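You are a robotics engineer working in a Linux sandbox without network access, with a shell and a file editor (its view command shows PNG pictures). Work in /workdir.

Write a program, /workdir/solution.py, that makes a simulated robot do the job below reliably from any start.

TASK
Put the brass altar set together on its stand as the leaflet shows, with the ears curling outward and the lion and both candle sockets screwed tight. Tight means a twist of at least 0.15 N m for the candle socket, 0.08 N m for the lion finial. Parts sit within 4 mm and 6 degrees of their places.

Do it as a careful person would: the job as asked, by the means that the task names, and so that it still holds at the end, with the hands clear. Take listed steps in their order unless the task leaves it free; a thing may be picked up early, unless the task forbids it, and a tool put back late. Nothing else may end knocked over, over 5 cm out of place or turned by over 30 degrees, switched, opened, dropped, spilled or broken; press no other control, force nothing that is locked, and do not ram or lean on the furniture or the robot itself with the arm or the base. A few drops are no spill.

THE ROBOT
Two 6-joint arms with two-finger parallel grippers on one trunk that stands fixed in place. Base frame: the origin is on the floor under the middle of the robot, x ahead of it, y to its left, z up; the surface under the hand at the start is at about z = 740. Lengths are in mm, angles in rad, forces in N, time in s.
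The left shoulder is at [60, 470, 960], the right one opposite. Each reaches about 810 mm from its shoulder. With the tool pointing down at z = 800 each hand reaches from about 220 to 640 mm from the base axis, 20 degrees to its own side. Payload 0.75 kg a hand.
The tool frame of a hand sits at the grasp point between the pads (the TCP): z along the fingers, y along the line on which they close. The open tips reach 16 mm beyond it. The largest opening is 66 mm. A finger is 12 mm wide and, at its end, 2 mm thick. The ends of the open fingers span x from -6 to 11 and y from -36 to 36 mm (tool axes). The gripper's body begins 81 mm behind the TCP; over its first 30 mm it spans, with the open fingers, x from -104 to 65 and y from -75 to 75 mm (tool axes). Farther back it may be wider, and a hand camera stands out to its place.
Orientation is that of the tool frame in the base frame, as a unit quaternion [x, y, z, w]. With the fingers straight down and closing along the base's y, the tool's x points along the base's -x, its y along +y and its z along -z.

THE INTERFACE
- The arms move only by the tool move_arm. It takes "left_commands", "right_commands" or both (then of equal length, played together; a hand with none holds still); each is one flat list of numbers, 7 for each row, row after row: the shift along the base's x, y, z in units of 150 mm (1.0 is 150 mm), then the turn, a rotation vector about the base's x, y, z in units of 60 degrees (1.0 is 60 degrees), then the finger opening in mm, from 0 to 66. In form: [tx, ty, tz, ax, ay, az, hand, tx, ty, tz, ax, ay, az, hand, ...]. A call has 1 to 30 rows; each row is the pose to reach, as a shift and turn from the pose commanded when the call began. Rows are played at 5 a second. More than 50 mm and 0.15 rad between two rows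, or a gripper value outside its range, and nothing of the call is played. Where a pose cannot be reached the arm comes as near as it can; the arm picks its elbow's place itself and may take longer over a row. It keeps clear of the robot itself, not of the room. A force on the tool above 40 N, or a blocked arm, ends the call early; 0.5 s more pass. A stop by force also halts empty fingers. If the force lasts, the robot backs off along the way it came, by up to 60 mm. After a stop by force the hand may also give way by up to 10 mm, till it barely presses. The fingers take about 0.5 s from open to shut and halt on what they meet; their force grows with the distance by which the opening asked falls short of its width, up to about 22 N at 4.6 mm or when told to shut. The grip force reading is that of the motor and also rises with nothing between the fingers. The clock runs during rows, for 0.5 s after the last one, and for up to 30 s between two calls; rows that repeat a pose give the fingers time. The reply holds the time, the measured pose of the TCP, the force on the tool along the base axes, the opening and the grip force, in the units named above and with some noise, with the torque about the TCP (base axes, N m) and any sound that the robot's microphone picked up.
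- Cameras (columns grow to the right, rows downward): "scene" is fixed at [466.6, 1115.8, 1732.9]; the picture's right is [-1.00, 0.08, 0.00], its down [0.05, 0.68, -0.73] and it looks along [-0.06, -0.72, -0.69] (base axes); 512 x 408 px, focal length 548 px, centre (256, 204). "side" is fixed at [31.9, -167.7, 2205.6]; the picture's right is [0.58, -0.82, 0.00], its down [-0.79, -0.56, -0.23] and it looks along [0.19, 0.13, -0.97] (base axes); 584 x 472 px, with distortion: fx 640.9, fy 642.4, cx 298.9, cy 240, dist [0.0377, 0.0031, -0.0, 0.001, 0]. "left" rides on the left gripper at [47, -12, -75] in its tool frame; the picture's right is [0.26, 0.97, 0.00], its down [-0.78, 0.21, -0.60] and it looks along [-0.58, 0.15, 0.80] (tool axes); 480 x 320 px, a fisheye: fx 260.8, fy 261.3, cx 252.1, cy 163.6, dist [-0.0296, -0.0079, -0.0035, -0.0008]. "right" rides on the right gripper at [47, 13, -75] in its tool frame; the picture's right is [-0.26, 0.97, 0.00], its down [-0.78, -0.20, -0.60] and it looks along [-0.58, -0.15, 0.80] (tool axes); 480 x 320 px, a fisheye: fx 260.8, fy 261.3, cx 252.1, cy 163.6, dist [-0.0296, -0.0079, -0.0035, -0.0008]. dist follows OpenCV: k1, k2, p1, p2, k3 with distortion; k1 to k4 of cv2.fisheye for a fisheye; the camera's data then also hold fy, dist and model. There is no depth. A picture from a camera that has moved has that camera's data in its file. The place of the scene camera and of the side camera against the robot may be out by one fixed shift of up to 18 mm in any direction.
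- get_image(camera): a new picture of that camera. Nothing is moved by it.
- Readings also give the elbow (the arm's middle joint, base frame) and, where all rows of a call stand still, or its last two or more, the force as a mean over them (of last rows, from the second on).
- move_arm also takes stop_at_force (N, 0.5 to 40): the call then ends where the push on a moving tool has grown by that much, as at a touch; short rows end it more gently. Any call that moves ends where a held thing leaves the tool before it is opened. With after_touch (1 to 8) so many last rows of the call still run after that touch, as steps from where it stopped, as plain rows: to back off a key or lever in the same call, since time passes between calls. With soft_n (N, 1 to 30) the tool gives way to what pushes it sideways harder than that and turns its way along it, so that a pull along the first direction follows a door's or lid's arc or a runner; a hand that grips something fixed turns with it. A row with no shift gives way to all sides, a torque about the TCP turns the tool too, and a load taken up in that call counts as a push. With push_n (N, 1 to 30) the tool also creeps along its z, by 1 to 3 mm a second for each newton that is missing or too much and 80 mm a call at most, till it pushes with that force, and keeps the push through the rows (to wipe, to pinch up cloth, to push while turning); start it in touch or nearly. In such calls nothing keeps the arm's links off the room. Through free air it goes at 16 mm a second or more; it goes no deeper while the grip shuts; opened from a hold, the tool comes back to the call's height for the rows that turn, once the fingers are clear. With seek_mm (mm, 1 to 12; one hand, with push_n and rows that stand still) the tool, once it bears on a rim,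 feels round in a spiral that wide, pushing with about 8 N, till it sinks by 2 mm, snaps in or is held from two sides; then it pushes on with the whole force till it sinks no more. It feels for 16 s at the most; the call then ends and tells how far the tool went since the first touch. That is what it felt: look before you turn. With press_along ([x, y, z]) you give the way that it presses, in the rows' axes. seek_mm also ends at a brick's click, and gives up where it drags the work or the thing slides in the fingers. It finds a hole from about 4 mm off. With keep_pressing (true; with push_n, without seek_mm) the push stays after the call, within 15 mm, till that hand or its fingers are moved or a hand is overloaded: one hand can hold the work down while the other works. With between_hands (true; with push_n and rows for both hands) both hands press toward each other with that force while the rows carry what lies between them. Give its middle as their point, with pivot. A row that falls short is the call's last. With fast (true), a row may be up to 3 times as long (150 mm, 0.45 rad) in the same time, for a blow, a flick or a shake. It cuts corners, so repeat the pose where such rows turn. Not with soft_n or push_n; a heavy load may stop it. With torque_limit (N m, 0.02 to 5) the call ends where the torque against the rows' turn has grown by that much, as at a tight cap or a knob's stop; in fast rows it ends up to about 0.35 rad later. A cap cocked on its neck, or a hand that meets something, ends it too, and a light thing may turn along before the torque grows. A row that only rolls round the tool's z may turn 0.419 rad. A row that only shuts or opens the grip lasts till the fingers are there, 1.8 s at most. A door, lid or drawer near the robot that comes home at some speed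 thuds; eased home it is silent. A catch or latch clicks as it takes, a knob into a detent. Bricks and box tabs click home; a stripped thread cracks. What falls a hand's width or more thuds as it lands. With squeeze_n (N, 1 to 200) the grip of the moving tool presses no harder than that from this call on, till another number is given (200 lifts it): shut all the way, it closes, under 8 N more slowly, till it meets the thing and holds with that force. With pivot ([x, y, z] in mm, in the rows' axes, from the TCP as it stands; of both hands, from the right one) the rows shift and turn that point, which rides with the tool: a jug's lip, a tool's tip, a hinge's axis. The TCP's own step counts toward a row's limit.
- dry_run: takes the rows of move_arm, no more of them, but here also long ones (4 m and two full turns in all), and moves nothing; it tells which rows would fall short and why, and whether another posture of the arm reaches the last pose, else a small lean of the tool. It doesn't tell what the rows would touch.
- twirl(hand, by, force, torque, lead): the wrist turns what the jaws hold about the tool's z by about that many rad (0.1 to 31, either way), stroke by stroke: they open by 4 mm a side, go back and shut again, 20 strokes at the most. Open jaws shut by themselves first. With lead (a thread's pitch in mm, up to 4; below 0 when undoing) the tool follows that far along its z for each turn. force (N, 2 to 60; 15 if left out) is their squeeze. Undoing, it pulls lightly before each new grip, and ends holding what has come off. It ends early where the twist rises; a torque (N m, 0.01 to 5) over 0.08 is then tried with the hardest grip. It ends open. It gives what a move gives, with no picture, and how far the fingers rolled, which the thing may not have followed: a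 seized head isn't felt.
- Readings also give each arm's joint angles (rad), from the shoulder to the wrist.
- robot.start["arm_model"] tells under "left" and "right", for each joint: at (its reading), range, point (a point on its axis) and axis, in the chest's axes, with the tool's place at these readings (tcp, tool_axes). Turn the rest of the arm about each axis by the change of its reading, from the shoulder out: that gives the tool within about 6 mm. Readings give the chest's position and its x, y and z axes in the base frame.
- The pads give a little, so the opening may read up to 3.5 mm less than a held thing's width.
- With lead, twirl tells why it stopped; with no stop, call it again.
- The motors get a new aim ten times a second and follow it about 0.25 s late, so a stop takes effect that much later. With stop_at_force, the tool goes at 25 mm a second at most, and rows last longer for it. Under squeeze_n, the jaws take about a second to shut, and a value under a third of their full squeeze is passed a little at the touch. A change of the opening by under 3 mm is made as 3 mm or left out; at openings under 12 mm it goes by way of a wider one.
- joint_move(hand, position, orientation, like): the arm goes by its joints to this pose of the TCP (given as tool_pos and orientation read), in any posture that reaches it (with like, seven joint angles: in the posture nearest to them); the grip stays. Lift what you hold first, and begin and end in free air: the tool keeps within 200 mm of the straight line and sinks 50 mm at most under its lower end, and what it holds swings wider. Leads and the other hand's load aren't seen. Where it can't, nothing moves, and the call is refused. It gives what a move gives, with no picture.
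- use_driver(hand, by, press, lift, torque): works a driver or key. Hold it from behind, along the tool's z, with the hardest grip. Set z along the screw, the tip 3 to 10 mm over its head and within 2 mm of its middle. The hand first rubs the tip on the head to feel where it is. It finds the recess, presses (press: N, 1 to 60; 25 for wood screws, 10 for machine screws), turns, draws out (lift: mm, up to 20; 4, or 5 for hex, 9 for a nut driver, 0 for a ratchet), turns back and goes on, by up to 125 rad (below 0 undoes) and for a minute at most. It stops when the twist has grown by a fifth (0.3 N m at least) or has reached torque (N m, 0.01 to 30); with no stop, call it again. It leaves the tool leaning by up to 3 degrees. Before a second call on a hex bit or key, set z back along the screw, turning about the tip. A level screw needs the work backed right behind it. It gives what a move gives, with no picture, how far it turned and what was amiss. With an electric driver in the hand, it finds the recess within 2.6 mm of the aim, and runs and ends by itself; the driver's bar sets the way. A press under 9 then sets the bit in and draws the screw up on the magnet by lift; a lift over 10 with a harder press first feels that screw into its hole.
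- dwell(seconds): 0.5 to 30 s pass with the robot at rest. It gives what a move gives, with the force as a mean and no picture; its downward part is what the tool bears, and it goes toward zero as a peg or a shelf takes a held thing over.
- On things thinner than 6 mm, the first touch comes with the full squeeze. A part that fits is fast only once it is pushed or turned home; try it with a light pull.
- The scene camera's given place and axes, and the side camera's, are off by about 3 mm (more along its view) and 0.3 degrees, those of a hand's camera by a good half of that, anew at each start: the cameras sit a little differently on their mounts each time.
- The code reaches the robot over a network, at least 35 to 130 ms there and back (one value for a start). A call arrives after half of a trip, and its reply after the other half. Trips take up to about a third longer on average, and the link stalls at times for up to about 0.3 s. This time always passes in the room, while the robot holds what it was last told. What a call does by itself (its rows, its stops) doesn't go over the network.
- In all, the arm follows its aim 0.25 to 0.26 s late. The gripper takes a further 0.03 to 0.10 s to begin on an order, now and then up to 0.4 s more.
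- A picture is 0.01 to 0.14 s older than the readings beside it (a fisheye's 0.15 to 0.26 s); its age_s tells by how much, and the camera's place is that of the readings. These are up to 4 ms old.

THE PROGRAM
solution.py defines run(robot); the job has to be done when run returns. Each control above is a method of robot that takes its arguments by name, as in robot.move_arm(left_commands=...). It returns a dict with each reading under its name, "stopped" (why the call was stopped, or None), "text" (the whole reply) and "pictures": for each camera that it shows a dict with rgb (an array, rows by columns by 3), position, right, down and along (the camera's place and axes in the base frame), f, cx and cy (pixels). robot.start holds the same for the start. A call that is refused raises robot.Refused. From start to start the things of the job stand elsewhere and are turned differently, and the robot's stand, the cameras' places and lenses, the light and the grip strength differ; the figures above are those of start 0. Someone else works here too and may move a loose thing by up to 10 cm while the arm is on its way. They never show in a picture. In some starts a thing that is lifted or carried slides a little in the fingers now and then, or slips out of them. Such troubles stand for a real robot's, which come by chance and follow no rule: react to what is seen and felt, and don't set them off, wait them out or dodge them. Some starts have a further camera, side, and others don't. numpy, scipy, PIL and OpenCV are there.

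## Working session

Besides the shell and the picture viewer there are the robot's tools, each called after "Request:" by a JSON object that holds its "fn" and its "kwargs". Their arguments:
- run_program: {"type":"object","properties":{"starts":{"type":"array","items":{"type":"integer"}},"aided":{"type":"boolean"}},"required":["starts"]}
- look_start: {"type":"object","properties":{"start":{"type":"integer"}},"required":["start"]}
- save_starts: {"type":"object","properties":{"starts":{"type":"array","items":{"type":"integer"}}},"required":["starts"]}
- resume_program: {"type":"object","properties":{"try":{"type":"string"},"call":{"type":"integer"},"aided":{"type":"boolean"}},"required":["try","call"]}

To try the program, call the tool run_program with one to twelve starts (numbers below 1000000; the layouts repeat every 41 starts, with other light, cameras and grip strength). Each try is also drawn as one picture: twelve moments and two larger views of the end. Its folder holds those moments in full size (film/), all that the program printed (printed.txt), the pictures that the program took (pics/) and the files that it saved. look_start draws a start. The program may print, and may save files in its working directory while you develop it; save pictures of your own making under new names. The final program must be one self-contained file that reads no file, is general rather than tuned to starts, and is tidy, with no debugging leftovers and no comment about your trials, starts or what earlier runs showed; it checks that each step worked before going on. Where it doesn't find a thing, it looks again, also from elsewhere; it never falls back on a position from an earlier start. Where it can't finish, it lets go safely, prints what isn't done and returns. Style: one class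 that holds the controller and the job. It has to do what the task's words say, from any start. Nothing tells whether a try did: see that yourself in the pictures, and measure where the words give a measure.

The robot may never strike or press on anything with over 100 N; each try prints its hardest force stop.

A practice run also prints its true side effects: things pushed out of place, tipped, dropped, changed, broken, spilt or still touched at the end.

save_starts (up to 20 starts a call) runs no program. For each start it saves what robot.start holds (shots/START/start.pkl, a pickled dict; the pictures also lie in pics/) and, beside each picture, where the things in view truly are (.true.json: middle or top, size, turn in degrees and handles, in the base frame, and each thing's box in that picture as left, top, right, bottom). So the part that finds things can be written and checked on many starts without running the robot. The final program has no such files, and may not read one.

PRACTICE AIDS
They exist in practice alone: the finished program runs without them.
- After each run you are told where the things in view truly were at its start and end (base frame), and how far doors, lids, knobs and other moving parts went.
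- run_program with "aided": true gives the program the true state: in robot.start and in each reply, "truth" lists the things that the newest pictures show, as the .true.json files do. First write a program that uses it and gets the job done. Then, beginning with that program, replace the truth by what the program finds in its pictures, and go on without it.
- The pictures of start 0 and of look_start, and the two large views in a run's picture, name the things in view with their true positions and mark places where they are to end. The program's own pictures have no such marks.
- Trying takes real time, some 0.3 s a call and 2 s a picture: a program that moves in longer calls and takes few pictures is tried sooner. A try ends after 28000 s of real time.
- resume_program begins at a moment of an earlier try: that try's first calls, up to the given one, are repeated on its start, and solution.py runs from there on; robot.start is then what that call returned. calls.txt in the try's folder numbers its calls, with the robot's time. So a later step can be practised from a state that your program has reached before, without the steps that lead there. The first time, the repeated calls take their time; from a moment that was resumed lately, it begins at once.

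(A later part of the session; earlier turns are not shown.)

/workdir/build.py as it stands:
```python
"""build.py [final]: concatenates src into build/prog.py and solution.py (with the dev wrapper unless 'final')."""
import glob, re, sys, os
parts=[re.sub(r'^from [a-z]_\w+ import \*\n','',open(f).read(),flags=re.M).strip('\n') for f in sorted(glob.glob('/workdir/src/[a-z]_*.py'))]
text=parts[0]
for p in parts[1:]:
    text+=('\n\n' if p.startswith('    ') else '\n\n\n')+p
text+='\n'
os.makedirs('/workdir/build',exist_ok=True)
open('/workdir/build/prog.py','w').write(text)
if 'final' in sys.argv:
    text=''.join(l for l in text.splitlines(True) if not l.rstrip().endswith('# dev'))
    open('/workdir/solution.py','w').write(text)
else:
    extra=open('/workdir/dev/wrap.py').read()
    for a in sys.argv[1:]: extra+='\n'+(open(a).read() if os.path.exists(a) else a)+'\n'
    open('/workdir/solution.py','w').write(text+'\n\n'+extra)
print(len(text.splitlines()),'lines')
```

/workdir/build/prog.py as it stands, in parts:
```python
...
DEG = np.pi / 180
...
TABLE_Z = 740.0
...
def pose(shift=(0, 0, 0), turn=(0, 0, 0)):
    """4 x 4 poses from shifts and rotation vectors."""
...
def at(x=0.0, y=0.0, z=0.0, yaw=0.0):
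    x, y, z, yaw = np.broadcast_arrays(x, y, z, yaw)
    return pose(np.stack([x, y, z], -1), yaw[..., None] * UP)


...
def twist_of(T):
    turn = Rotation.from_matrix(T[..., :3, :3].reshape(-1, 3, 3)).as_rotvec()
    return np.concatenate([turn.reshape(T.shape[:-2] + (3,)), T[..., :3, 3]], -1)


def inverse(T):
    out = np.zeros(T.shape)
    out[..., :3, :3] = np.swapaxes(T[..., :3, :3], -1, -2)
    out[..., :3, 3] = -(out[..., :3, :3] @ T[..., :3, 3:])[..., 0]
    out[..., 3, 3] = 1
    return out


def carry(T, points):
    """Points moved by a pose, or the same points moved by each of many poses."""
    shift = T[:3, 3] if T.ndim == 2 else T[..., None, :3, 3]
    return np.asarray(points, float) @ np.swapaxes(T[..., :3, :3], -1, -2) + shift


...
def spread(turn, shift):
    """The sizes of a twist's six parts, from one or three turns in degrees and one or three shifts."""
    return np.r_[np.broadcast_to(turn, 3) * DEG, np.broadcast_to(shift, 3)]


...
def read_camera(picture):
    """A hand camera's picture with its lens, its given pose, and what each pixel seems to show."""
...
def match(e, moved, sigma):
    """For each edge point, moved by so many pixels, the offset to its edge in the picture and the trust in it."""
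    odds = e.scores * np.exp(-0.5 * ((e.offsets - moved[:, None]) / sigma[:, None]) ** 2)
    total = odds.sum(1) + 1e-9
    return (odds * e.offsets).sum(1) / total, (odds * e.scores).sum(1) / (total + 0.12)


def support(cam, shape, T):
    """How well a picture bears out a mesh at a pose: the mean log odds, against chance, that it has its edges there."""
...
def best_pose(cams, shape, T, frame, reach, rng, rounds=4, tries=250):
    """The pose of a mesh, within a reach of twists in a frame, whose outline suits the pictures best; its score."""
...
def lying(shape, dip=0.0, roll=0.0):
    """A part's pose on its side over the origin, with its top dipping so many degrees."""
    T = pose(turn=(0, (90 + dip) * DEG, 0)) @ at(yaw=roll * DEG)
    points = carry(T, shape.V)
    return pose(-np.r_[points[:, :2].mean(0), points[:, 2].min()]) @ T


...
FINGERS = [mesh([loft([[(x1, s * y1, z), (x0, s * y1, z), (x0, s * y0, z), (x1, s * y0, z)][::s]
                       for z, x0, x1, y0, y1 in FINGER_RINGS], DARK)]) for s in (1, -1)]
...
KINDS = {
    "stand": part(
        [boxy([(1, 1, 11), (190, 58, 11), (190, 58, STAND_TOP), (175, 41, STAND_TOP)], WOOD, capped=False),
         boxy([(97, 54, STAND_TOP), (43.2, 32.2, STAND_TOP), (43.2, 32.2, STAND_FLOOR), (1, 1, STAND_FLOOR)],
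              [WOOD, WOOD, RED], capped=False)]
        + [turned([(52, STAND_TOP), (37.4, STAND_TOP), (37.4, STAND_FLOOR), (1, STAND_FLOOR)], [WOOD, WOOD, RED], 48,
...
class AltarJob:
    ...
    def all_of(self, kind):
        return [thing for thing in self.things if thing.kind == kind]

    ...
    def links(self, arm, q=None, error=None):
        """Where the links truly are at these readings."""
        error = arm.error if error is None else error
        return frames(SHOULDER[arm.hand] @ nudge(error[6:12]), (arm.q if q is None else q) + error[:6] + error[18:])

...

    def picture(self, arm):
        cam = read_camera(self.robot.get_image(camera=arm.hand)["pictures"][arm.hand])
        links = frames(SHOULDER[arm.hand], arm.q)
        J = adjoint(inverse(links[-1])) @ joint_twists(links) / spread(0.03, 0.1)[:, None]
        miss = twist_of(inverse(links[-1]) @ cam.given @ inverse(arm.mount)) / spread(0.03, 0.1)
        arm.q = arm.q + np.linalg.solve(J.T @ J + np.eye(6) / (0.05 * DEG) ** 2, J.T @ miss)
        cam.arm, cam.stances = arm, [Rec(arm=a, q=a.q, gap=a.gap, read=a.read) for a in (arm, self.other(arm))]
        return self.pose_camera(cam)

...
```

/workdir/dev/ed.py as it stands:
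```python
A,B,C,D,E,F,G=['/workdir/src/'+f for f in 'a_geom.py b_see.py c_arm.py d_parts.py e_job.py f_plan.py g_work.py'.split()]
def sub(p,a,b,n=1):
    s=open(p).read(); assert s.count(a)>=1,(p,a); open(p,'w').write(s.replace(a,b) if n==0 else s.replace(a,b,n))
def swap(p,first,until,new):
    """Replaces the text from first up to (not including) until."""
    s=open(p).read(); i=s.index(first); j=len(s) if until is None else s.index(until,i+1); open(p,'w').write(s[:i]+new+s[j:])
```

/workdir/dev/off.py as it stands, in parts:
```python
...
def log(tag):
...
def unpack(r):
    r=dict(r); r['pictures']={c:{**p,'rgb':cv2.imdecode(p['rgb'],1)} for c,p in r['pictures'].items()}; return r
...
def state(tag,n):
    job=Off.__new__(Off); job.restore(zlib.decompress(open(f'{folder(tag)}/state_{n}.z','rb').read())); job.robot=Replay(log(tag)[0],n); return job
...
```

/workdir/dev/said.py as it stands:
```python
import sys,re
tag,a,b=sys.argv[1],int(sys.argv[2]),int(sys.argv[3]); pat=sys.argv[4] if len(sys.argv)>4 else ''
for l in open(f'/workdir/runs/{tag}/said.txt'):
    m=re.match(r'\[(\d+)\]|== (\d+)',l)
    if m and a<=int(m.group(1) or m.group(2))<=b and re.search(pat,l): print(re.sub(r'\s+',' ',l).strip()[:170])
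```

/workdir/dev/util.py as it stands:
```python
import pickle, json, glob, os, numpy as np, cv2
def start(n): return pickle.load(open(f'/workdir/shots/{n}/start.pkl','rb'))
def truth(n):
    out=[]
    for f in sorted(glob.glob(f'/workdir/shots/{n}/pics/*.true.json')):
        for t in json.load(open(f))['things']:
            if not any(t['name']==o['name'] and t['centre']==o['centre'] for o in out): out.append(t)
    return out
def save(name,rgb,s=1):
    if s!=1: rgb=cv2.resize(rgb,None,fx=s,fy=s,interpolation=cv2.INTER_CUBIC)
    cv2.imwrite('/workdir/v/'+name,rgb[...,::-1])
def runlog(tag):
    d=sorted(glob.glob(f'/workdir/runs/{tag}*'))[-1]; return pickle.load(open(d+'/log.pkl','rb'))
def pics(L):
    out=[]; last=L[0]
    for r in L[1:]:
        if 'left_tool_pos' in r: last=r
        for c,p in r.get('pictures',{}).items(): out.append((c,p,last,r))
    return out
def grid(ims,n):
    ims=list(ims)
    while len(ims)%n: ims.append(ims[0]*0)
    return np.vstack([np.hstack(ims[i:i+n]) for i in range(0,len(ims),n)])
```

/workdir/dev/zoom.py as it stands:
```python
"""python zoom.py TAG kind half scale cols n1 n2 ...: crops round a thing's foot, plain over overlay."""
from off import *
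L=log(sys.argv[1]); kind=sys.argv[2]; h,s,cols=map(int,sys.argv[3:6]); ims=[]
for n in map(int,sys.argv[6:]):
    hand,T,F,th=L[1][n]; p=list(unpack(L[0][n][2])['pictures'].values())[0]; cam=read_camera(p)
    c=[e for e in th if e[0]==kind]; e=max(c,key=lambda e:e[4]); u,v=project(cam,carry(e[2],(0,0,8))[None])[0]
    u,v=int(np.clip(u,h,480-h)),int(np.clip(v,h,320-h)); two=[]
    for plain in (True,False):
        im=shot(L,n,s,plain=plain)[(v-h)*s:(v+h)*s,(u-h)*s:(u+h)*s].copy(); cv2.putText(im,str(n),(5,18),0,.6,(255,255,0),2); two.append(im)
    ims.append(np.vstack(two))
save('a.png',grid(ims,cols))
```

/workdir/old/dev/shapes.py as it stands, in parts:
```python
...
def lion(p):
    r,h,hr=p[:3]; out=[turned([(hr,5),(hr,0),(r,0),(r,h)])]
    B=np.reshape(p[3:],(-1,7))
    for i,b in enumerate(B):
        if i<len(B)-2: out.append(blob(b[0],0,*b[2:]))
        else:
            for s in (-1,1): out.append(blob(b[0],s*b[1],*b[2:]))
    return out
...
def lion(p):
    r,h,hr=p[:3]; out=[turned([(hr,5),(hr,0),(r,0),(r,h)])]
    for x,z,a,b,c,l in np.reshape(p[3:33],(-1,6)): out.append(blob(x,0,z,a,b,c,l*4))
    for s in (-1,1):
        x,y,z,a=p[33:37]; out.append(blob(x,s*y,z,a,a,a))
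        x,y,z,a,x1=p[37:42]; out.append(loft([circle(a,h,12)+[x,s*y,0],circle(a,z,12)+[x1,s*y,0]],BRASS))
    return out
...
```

```bash
cd /workdir/dev; export OMP_NUM_THREADS=1; python - <<'E'
from ed import *
sub(E,'''        miss = twist_of(inverse(links[-1]) @ cam.given @ inverse(arm.mount)) / spread(0.03, 0.1)
''','''        miss = np.r_[twist_of(inverse(links[-1]) @ cam.given @ inverse(arm.mount))[:3] / (0.03 * DEG), 0, 0, 0]
''')
sub(E,'''    def picture(self, arm):
''','''    def picture(self, arm):
        """Takes a picture. Its camera's given axes refine the rounded joint angles; its given place is shifted."""
''')
E
cat > st1.py <<'E'
import re,glob,sys,numpy as np
from collections import defaultdict
np.set_printoptions(precision=1,suppress=True,linewidth=200)
D=defaultdict(list); H=defaultdict(list); N=defaultdict(list)
vec=lambda s:np.array(s.split(),float)
for f in sorted(sum([glob.glob(f'/workdir/runs/{p}*/said.txt') for p in sys.argv[1:]],[])):
    kind=None; relay=False; lows=[]; hov=0
    for l in open(f):
        m=re.match(r'\[(\d+)\] leg (\w+) ',l)
        if m: kind,relay,lows,hov=m[2],('relay' in l or 'swap' in l or 'slide' in l),[],0
        if relay: continue
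        hov+=' hover ' in l
        m=re.match(r'\[(\d+)\] lowered off \[(.*?)\] lean (\S+) press \S+ F \[(.*?)\] proof (\S+)',l)
        if m: lows.append((vec(m[2]),float(m[3]),vec(m[4])[2],float(m[5]),int(m[1])))
        m=re.match(r'\[(\d+)\] left off \[(.*?)\] proof (\S+)',l)
        if m and lows: D[kind].append((f.split('/')[3],lows,vec(m[2]),float(m[3]))); H[kind].append(hov); N[kind].append(len(lows))
for k,v in D.items():
    lat=np.array([np.hypot(*e[1][-1][0][:2]) for e in v]); z=np.array([e[1][-1][0][2] for e in v])
    print(k,len(v),'lat',np.percentile(lat,[50,90,97,100]),'z',np.percentile(z,[0,10,50,90,100]),'hovers %.1f lowers %.2f'%(np.mean(H[k]),np.mean(N[k])),'bad',[(e[0],e[1][-1][4],round(e[3],2)) for e in v if e[3]<0.15])
for k in ('lion','socket'):
    print(k)
    for e in D[k]:
        if len(e[1])>1 or np.hypot(*e[1][-1][0][:2])>1.6 or e[3]<0.15: print('  ',e[0],' | '.join(f'{x[0]} F{x[2]:.0f}' for x in e[1]),'->',e[2][3:],e[3])
E
python st1.py 024 025 026 030 033 035 | cut -c1-230
```

```text
burner 55 lat [0.9 1.4 1.6 1.9] z [0.2 0.6 1.1 1.5 1.8] hovers 1.7 lowers 1.00 bad []
ear 110 lat [ 1.   2.1  3.  12.1] z [-4.6 -1.2 -0.3  0.7  3.9] hovers 2.9 lowers 2.23 bad [('030_start54', 100, 0.06)]
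lid 55 lat [1.  1.6 1.9 2. ] z [-1.2 -0.7 -0.3  0.7  1.7] hovers 2.0 lowers 1.00 bad []
lion 53 lat [0.6 1.3 1.5 3.1] z [5.  5.4 6.  6.4 6.9] hovers 3.2 lowers 1.15 bad [('035_start67', 288, -0.05)]
foot 99 lat [1.4 2.  2.2 2.5] z [0.1 0.6 1.1 1.6 2.8] hovers 2.1 lowers 1.01 bad []
baluster 98 lat [0.6 1.  1.2 1.5] z [-0.1  0.2  0.7  1.3  1.9] hovers 2.0 lowers 2.00 bad []
catcher 98 lat [1.  1.5 1.8 2.6] z [-1.2 -0.4  0.   0.4  0.9] hovers 1.9 lowers 2.01 bad []
sleeve 98 lat [1.1 1.7 2.1 2.6] z [-0.3 -0.   0.2  0.6  1.5] hovers 1.9 lowers 2.01 bad []
socket 98 lat [0.4 0.9 1.1 1.9] z [3.6 3.9 4.2 4.5 4.8] hovers 2.6 lowers 1.01 bad [('025_start25', 693, -0.02)]
candle 98 lat [0.6 1.2 1.6 3. ] z [-0.4  0.2  0.6  1.5  2.2] hovers 1.3 lowers 5.40 bad []
lion
   025_start26 [ 0.8 -1.5  7.9] F6 | [ 0.2 -0.7  6. ] F5 -> [0.3 0.4 6.1] 0.6
   026_start37 [ 1.  -2.3  8.4] F4 | [-0.3 -0.6  6.4] F3 -> [0.4 0.5 6.3] 0.54
   030_start48 [-0.  -2.3  8. ] F4 | [-1.4 -1.7  7.7] F4 | [ 0.1 -0.6  5.8] F3 -> [0.1 1.1 5.8] 0.57
   030_start61 [-0.8  1.6  7.9] F-2 | [-0.7  1.4  7.1] F0 | [-1.1 -0.2  5.3] F1 -> [-0.1  0.8  6. ] 0.55
   033_start71 [-0.1 -0.8  7.1] F3 | [ 0.4 -0.7  6. ] F2 -> [0.1 0.3 6.2] 0.54
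   033_start81 [ 0.8 -1.9  8.4] F5 | [ 0.2 -0.4  6.2] F4 -> [0.3 0.2 6.2] 0.55
   035_start67 [-0.3 -3.1  6.9] F4 -> [-1.6  0.7  6.3] -0.05
socket
   025_start25 [-0.1 -0.   3.9] F4 -> [0.9 0.5 3.8] -0.02
   033_start50 [1.6 1.1 3.9] F4 -> [ 0.3 -1.7  3.8] 0.86
   033_start81 [ 3.4 -0.1 10.3] F7 | [0.5 0.7 4.3] F5 -> [-0.4  0.2  3.7] 0.93
```

```bash
cd /workdir/dev; export OMP_NUM_THREADS=1; python said.py 030_start54 70 135 | cut -c1-140 | head -40; python zoom.py 035_start67 lion 60 4 3 553 556 563
```

```text
[71] lowered off [ 0.95 -0.19 1.66] lean 0.1 press 0.0 F [-0.67 1.14 2.21] proof 0.61
[75] left off [ 0.3 0.07 0.24 -0.77 -0.35 0.46] proof 0.57
== 75 t=170 cpu=53 ear
[75] leg ear right cost 0.81 pitch 15.0 width 7.5
[78] near ear 0.69 0.69 moved [-0.05 -0.02 -2.05 0.48 -0.1 -0.02]
[80] at 0.64 off [ 0.01 0.67 -1. -0.41 0.45 1.05]
[82] gap 7.0 of 7.5 moved [ 0.91 -0.13 -0.38]
[84] held 0.57 in hand [ 0.57 0.79 0.11 -1.19 0.26 -0.32] gap 7.0
[92] view 0.43 0.4 227.0 cos 0.3 changed [ 0.13 -1.06 0.2 ]
[94] hover [ 0.04 -0.14 2.19] lean 0.2
[96] lowered off [0.43 0.99 7.37] lean 0.9 press 0.0 F [-1.31 -1.56 0.94] proof 0.48
[100] lowered off [ 0.86 1.43 -0.29] lean 0.7 press 0.0 F [ 0.5 -0.26 7.23] proof 0.43
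[103] left off [ 0.59 0.22 -0.84 -1.07 1.18 -0.04] proof 0.06
[105] checked ear 0.82 [ 1.08 0.71 -0.18] 1.9
== 105 t=235 cpu=61 ear
[105] leg ear right cost 6.04 pitch 45.0 width 7.5
[107] near ear 0.79 0.71 moved [-0.1 -0.02 -0.37 1.25 -0.25 0.09]
[109] at 0.57 off [-2.14 0.01 -1.37 1.13 -0.66 -0.87]
[111] gap 7.2 of 7.5 moved [ 0.12 0.07 -0.2 ]
[113] held 0.57 in hand [ 0.07 -0.15 -0.21 1.38 0.53 0.45] gap 7.2
[120] travel spare -10.0
[123] view 0.76 0.62 194.0 cos -0.03 changed [-0.12 -0.91 0.07]
[125] hover [-0.61 -1.06 -1.14] lean 0.3
[127] hover [ 0.43 -0.05 1.64] lean 0.2
[129] lowered off [0.96 0.42 8.26] lean 0.4 press 0.0 F [1.09 1.88 1.59] proof 0.71
[129] travel spare -16.0
[132] lowered off [ 1.8 1.94 -0.73] lean 0.8 press 0.0 F [-0.63 -0.44 4.45] proof 0.71
[135] left off [-0.7 0.59 -1.46 1.21 -2.27 0.01] proof 0.88
== 135 t=305 cpu=70 lid
[135] leg lid right cost 2.35 pitch 30.0 width 4
```

View /workdir/v/a.png

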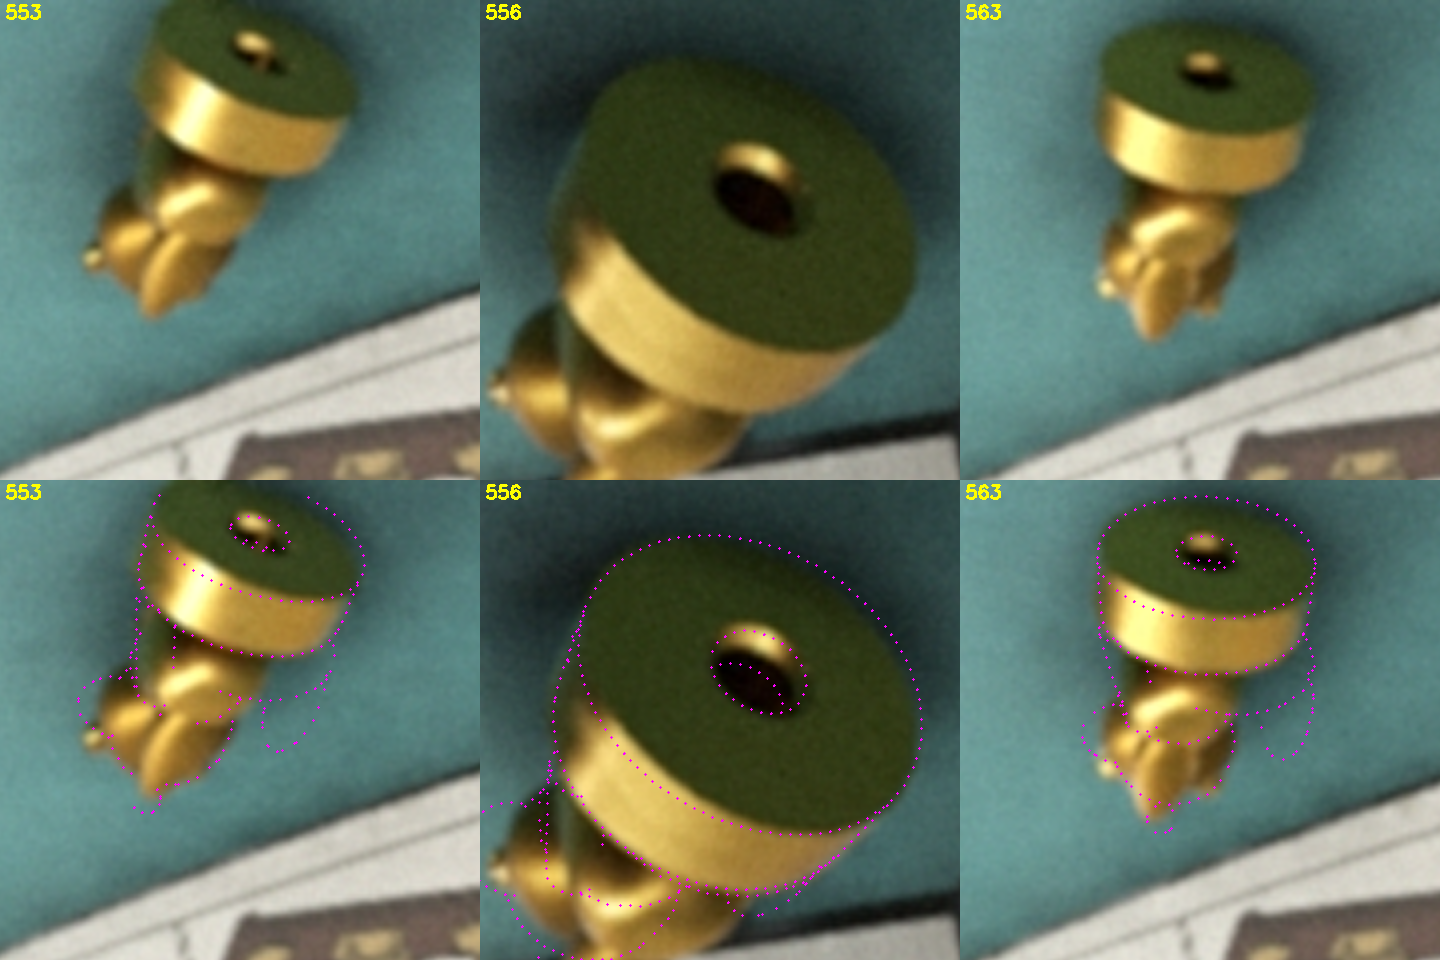

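```bash
cd /workdir; sed -n '/def blobs/,/def borne_out/p' src/e_job.py; sed -n '/def stand_spot/,$p' src/e_job.py | sed -n '12,120p'; sed -n 23,50p src/d_parts.py
```

```text
    def blobs(self, cams, stuffs, height, split):
        """The patches of some stuffs that no known thing accounts for, or their lobes."""
        shown, seen = self.table_map(cams, stuffs, height)
        mask = ndimage.binary_opening(shown > (0.5 if split else 0.62) * seen + 0.1, np.ones((2, 2)))
        labels, count = ndimage.label(mask)
        if split and count:
            depth = ndimage.gaussian_filter(ndimage.distance_transform_edt(mask), 1.0)
            peaks, count = ndimage.label(mask & (depth == ndimage.maximum_filter(depth, 5)))
            labels = peaks[tuple(ndimage.distance_transform_edt(peaks == 0, return_indices=True)[1])] * mask
        found = [GRID[labels == k] for k in range(1, count + 1)]
        return [Rec(cells=cells, middle=cells.mean(0)) for cells in found if len(cells) > 6]

    def best_views(self, cams, point, count):
        """The pictures that show a point from nearest."""
        def rank(cam):
            X = carry(inverse(cam.T), point + 22 * np.r_[np.eye(3), -np.eye(3)[:2]])
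            return length(X).mean() / (open_at(cam, project(cam, X)).mean() ** 3 + 1e-3)

        return [cam for cam in sorted(cams, key=rank)[:count] if rank(cam) < 2500]

    def recognise(self, cams, form, middle, reach=14.0):
        """The best pose of a kind of part at rest near a spot, and its score."""
        tries = []
        for rest in form.rests:
            upright = lean_of(rest) < 0.1
            steps = 1 if upright and form.turns > 2 else 10 // (form.turns if upright else 1)
            for step in range(steps):
                frame = at(*middle, self.ground(middle), step * 36 * DEG)
                wide = spread((0, 0, 22 * (steps > 1)), (reach, reach, 0))
                tries.append(best_pose(cams[:3], form.mesh, frame @ rest, frame, wide, self.rng, 2, 120) + (wide,))
        refined = [best_pose(cams, form.mesh, T, pose(carry(T, form.mesh.middle)), 0.4 * wide, self.rng, 3, 100)
                   for T, _, wide in sorted(tries, key=lambda entry: -entry[1])[:2]]
        return max(refined, key=lambda entry: entry[1])

    def search(self, cams, split=False):
        """Looks in these pictures for the things that are lost. A tall thing that is seen from one side only
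        stands at the near end of its patch."""
        if self.stand.lost:
            self.refind_stand(cams)
        for stuffs, height in (((PINE, RED), 20), ((BRASS,), 7), ((RED,), 6), ((RED,), 25)):
            wanted = [t for t in self.things if t.lost and t.form.stuff == stuffs[0]]
            offers = []
            for blob in self.blobs([self.pose_camera(cam) for cam in cams], stuffs, height, split) if wanted else []:
                blob.views = self.best_views(cams, np.r_[blob.middle, self.ground(blob.middle) + 15], 5)
                for kind in sorted({thing.kind for thing in wanted}) if blob.views else []:
                    size = np.prod(np.ptp(KINDS[kind].mesh.V[:, :2], axis=0)) / CELL ** 2
                    nearest = np.argsort(sum(length(blob.cells - cam.T[:2, 3]) for cam in blob.views))
                    spots = [blob.middle, blob.cells[nearest[:int(0.7 * size)]].mean(0)]
                    if (0.5 if kind == "rack" else 0.15) < len(blob.cells) / size < 6:
                        offers += [(*self.recognise(blob.views, KINDS[kind], spot), kind, blob)
                                   for spot in spots[:1 + (length(spots[0] - spots[1]) > 12)]]
            for T, score, kind, blob in sorted(offers, key=lambda offer: -offer[1]):
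                thing = next((t for t in wanted if t.lost and t.kind == kind), None)
                if thing and score > 0.4 and blob.views and self.confirm(blob.views, thing, T):
                    blob.views = []
            if PINE in stuffs and not self.rack.lost and any(t.lost and t.kind in RACKED for t in self.things):
                self.fill_rack(cams)

    def confirm(self, cams, thing, T):
        """Takes a lost thing to rest at about a pose, if the edges in these pictures bear that out."""
        before = self.belief()
        self.set_down(thing, T, 3.0)
        for cam in cams:
            self.absorb(cam, [thing])
        thing.lost = self.borne_out(cams, thing) < 0.3
        T = thing.T
        self.believe(before)
        if not thing.lost:
            self.set_down(thing, T, 2.0)
        return not thing.lost

    def borne_out(self, cams, thing):

    def refind_stand(self, cams):
        """Finds the stand after it has been moved, and with it all that sits on it."""
        stand, known, T = self.stand, self.stand.T, self.stand_spot(cams)
        if T is not None:
            T = T @ at(yaw=np.pi * (T[:3, 0] @ known[:3, 0] < 0))
            for reach in (spread((0, 0, 7), (30, 30, 0)), spread((0, 0, 1.5), (6, 6, 0))):
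                T = best_pose(cams, stand.form.mesh, T, pose(T[:3, 3]), reach, self.rng)[0]
            if self.confirm(cams, stand, T):
                for thing in (thing for thing in self.things if thing.seat):
                    self.set_down(thing, stand.T @ inverse(known) @ thing.T, 2.0)

    def find_stand(self, cams):
        """Finds the stand in pictures whose cameras are not yet known well, and from it the arms' errors."""
        stand, T = self.stand, self.stand_spot(cams)
        if T is None:
            return False
        self.set_down(stand, T, 25.0)
        good = 0
        for cam in sorted(cams, key=lambda cam: -self.share_in_view(cam, stand)):
            if self.share_in_view(cam, stand) > 0.35:
                self.pose_camera(cam, stand)
                doubt = np.sqrt(np.diag(self.cov)[cam.arm.span[3:6]].sum()) / DEG
                T, score = best_pose([cam], stand.form.mesh, stand.T, cam.T, spread(min(3 * doubt + 2, 13), 0),
                                     self.rng, 5, 900)
                if score > 0.35:
                    self.absorb(cam, None, twist_of(inverse(cam.T) @ stand.T @ inverse(T) @ cam.T)[:3], True)
                    good += (stand.fit or 0) > 0.5
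        stand.lost = good < 4
        return not stand.lost

    def share_in_view(self, cam, thing):
        points = carry(inverse(self.pose_camera(cam).T) @ thing.T, thing.form.balls[:, :3])
        return open_at(cam, project(cam, points)).mean()

    def reabsorb(self, cams):
        """Fits everything to these pictures anew, starting from what is known."""
        self.cov[:48], self.cov[:, :48] = 0, 0
        self.cov[:48, :48] = np.diag(np.tile(np.r_[0.4 * ARM_DOUBT, np.full(6, ROUNDING)], 2) ** 2)
        for thing in self.things:
            if not thing.lost:
                self.loosen([thing], spread((0, 0, 1 if thing.form.turns <= 2 else 0), (2, 2, 0)))
        for cam in cams:
            self.absorb(cam, with_fingers=True)

    def map_room(self, cams):
        """Finds where the table is bare, and how far each spot over it is from things that aren't of the job."""
        cells = GRID[::2, ::2]
        levels = (np.arange(42) + 0.5) * 2 * CELL
        points = np.concatenate([cells, np.full(cells.shape[:2] + (1,), TABLE_Z)], -1)

        def sight(spots):
            shown, seen = np.zeros(spots.shape[:-1]), np.zeros(spots.shape[:-1])
            for cam in cams:
                uv = project(cam, carry(inverse(cam.T), spots))
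                free = open_at(cam, uv) & (stuff_at(cam, BRASS, uv) < 0.5)
                shown, seen = shown + free * (stuff_at(cam, TEAL, uv) > 0.7), seen + free
            return shown > np.minimum(0.3 * seen, 1), seen

        bare, seen = sight(points)
        hull = cv2.convexHull(np.argwhere(ndimage.binary_opening(bare, iterations=4))[:, ::-1].astype(np.int32))
        table = cv2.fillConvexPoly(np.zeros(bare.shape, np.uint8), hull, 1) > 0
        apart = clearance(pose(points + 5 * UP), np.zeros((1, 4)), self.solids(), 60.0)
        covered = ndimage.binary_opening(~bare & (seen > 1) & (apart > 10), np.ones((3, 3)))
        taken = ndimage.binary_erosion(table, iterations=3) & covered & (apart > 30)
        taken = ndimage.binary_dilation(ndimage.binary_opening(taken, iterations=2), iterations=4, mask=covered)
        filled = np.zeros(bare.shape + levels.shape, bool)
        filled[taken] = np.cumsum(sight(points[taken][:, None] + levels[:, None] * UP)[0], axis=1) < 2
        self.room = ndimage.distance_transform_edt(~filled, 2 * CELL).astype(np.float32)
        self.bare = ndimage.distance_transform_edt(table & ~taken, 2 * CELL)
def lying(shape, dip=0.0, roll=0.0):
    """A part's pose on its side over the origin, with its top dipping so many degrees."""
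    T = pose(turn=(0, (90 + dip) * DEG, 0)) @ at(yaw=roll * DEG)
    points = carry(T, shape.V)
    return pose(-np.r_[points[:, :2].mean(0), points[:, 2].min()]) @ T


def part(pieces, solids, kg=0.0, turns=24, holds=(), sides=(), stands=True, thread=None, drags=()):
    """A kind of part. It looks the same after each of so many turns; sides are its ways to lie (dip, roll), the two
    steadiest first, and drags are holds that only serve to slide it along the table."""
    shape = mesh(pieces)
    holds = [hold for hold in holds if clearance(hold.T, GRIPPER_BALLS, solids) > 4]
    spots = np.r_[shape.V, shape.V[shape.Q].mean(1)]
    balls, apart = [], np.full(len(spots), np.inf)
    while len(balls) < 20 or apart.max() > 16 and len(balls) < 70:
        balls.append(np.r_[spots[apart.argmax()], 3.0])
        apart = np.minimum(apart, length(spots - balls[-1][:3]))
    rests = [np.eye(4)] * stands + [lying(shape, *side) for side in sides]
    return Rec(mesh=shape, solids=solids, kg=kg, turns=turns, holds=holds, drags=holds + list(drags), thread=thread,
               balls=np.array(balls), rests=rests, steady=np.array(rests[:stands + 2 * (turns == 1)]),
               footing=length(carry(rests[0], shape.V)[:, :2]).max(), stuff=np.bincount(shape.stuff).argmax())


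def threaded(turns, firm, press, height, width, bite, flats=None, purchase=1.0):
    """A part that runs down its thread in so many turns and is tight at a firm twist (N m, with a margin and at the
    least). It is pressed down (N, at first and at most) and turned by a grip at a height, at best with the fingers on
    flats at these angles. Purchase is the twist that its base takes for each N on it before it turns along."""
    return Rec(turns=turns, firm=firm, press=press, flats=flats, purchase=purchase,
```

```bash
cd /workdir; python build.py "WALL=20000" >/dev/null; cd dev; export OMP_NUM_THREADS=1; cat > rest1.py <<'E'
from off import *
from scipy.spatial import ConvexHull
m=KINDS['lion'].mesh; V=m.V
# basins of the support height over all directions
for com in ((1,0,16),(1,0,19),(1,0,22)):
    dips=np.arange(-40,91,1.0); rolls=np.arange(-180,180,2.0)
    T=pose(turn=np.c_[0*dips,(90+dips)*DEG,0*dips])[:,None]@at(yaw=rolls*DEG)
    up=T[...,2,:3]; H=up@np.array(com)-(up@V.T).min(-1)
    mn=(H==ndimage.minimum_filter(H,(7,7),mode=('nearest','wrap')))
    print(com,[(int(dips[i]),int(rolls[j]),round(H[i,j],1)) for i,j in np.argwhere(mn)])
    if com[2]==19: print(np.c_[rolls,dips[:70][H[:70].argmin(0)],H[:70].min(0)][90::5].round(1).tolist())
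L=log('035_start67'); job=state('035_start67',563); lion=job.all_of('lion')[0]; cams=[]
for n in (553,556,563,551,549,547):
    if n not in L[1]: continue
    hand,T,F,th=L[1][n]; cam=read_camera(list(unpack(L[0][n][2])['pictures'].values())[0]); cam.T=T; cam.bodies=list(zip(FINGERS*2,F)); cams.append(cam)
mid=carry(lion.T,V.mean(0)); yaw=np.arctan2(lion.T[1,2],lion.T[0,2]); out=[]
for roll in range(-180,180,15):
    T0=at(*mid[:2],TABLE_Z,yaw)@lying(m,0,roll)
    T,s=best_pose(cams[:3],m,T0,pose(mid),spread((8,8,15),(6,6,3)),job.rng,5,300); up=T[2,:3]
    out.append((round(s,2),round(np.mean([support(c,m,T) for c in cams[:3]]),2),round(np.arcsin(-up[2])/DEG),round(np.arctan2(up[1],-up[0])/DEG),round(carry(T,V)[:,2].min()-740,1)))
for o in sorted(out)[::-1][:5]: print(o)
E
python rest1.py 2>&1 | sed 's/np.float64//g' | cut -c1-600
```

```text
(1, 0, 16) [(-7, -4, (14.6)), (-7, 4, (14.6)), (-6, -16, (14.4)), (-6, 16, (14.4)), (3, -56, (12.8)), (3, 56, (12.8)), (4, -76, (13.1)), (4, 76, (13.1)), (5, -86, (13.1)), (5, 86, (13.1)), (10, -118, (12.9)), (10, 118, (12.9)), (90, -132, (34.4)), (90, -126, (34.4)), (90, -118, (34.4)), (90, -116, (34.4)), (90, -114, (34.4)), (90, -112, (34.4)), (90, -110, (34.4)), (90, -108, (34.4)), (90, -106, (34.4)), (90, -104, (34.4)), (90, -102, (34.4)), (90, -94, (34.4)), (90, -92, (34.4)), (90, -86, (34.4)), (90, -80, (34.4)), (90, -70, (34.4)), (90, -58, (34.4)), (90, -48, (34.4)), (90, -36, (34.4)), 
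(1, 0, 19) [(3, -56, (12.7)), (3, 56, (12.7)), (4, -76, (12.9)), (4, 76, (12.9)), (5, -86, (12.9)), (5, 86, (12.9)), (10, -118, (12.4)), (10, 118, (12.4)), (90, -132, (31.4)), (90, -126, (31.4)), (90, -118, (31.4)), (90, -116, (31.4)), (90, -114, (31.4)), (90, -112, (31.4)), (90, -110, (31.4)), (90, -108, (31.4)), (90, -106, (31.4)), (90, -104, (31.4)), (90, -102, (31.4)), (90, -94, (31.4)), (90, -92, (31.4)), (90, -86, (31.4)), (90, -80, (31.4)), (90, -70, (31.4)), (90, -58, (31.4)), (90, -48, (31.4)), (90, -36, (31.4)), (90, -28, (31.4)), (90, -20, (31.4)), (90, -14, (31.4)), (90, -12, (31.4
[[0.0, -7.0, 15.0], [10.0, -6.0, 15.0], [20.0, -6.0, 14.8], [30.0, -3.0, 14.6], [40.0, -1.0, 14.1], [50.0, 2.0, 13.3], [60.0, 3.0, 12.8], [70.0, 3.0, 12.9], [80.0, 4.0, 12.9], [90.0, 5.0, 12.9], [100.0, 7.0, 12.7], [110.0, 9.0, 12.6], [120.0, 10.0, 12.4], [130.0, 6.0, 13.5], [140.0, 1.0, 14.4], [150.0, -1.0, 15.3], [160.0, -3.0, 15.9], [170.0, -4.0, 16.4]]
(1, 0, 22) [(3, -56, (12.5)), (3, 56, (12.5)), (4, -76, (12.7)), (4, 76, (12.7)), (5, -86, (12.6)), (5, 86, (12.6)), (10, -118, (11.9)), (10, 118, (11.9)), (90, -132, (28.4)), (90, -126, (28.4)), (90, -118, (28.4)), (90, -116, (28.4)), (90, -114, (28.4)), (90, -112, (28.4)), (90, -110, (28.4)), (90, -108, (28.4)), (90, -106, (28.4)), (90, -104, (28.4)), (90, -102, (28.4)), (90, -94, (28.4)), (90, -92, (28.4)), (90, -86, (28.4)), (90, -80, (28.4)), (90, -70, (28.4)), (90, -58, (28.4)), (90, -48, (28.4)), (90, -36, (28.4)), (90, -28, (28.4)), (90, -20, (28.4)), (90, -14, (28.4)), (90, -12, (28.4
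((0.54), (0.24), -7, -1, (0.2))
((0.49), (0.24), -7, 10, (0.7))
((0.46), (0.02), -2, -8, (-1.2))
((0.42), (0.11), -7, 33, (0.8))
((0.4), (0.0), 9, 178, (-2.5))
```

```bash
cd /workdir; ls; wc -l src/*.py
```

```text
build
build.py
dev
old
pics
runs
shots
snap
solution.py
src
start0
v
   238 src/a_geom.py
   162 src/b_see.py
   141 src/c_arm.py
   172 src/d_parts.py
   547 src/e_job.py
   371 src/f_plan.py
   624 src/g_work.py
  2255 total
```

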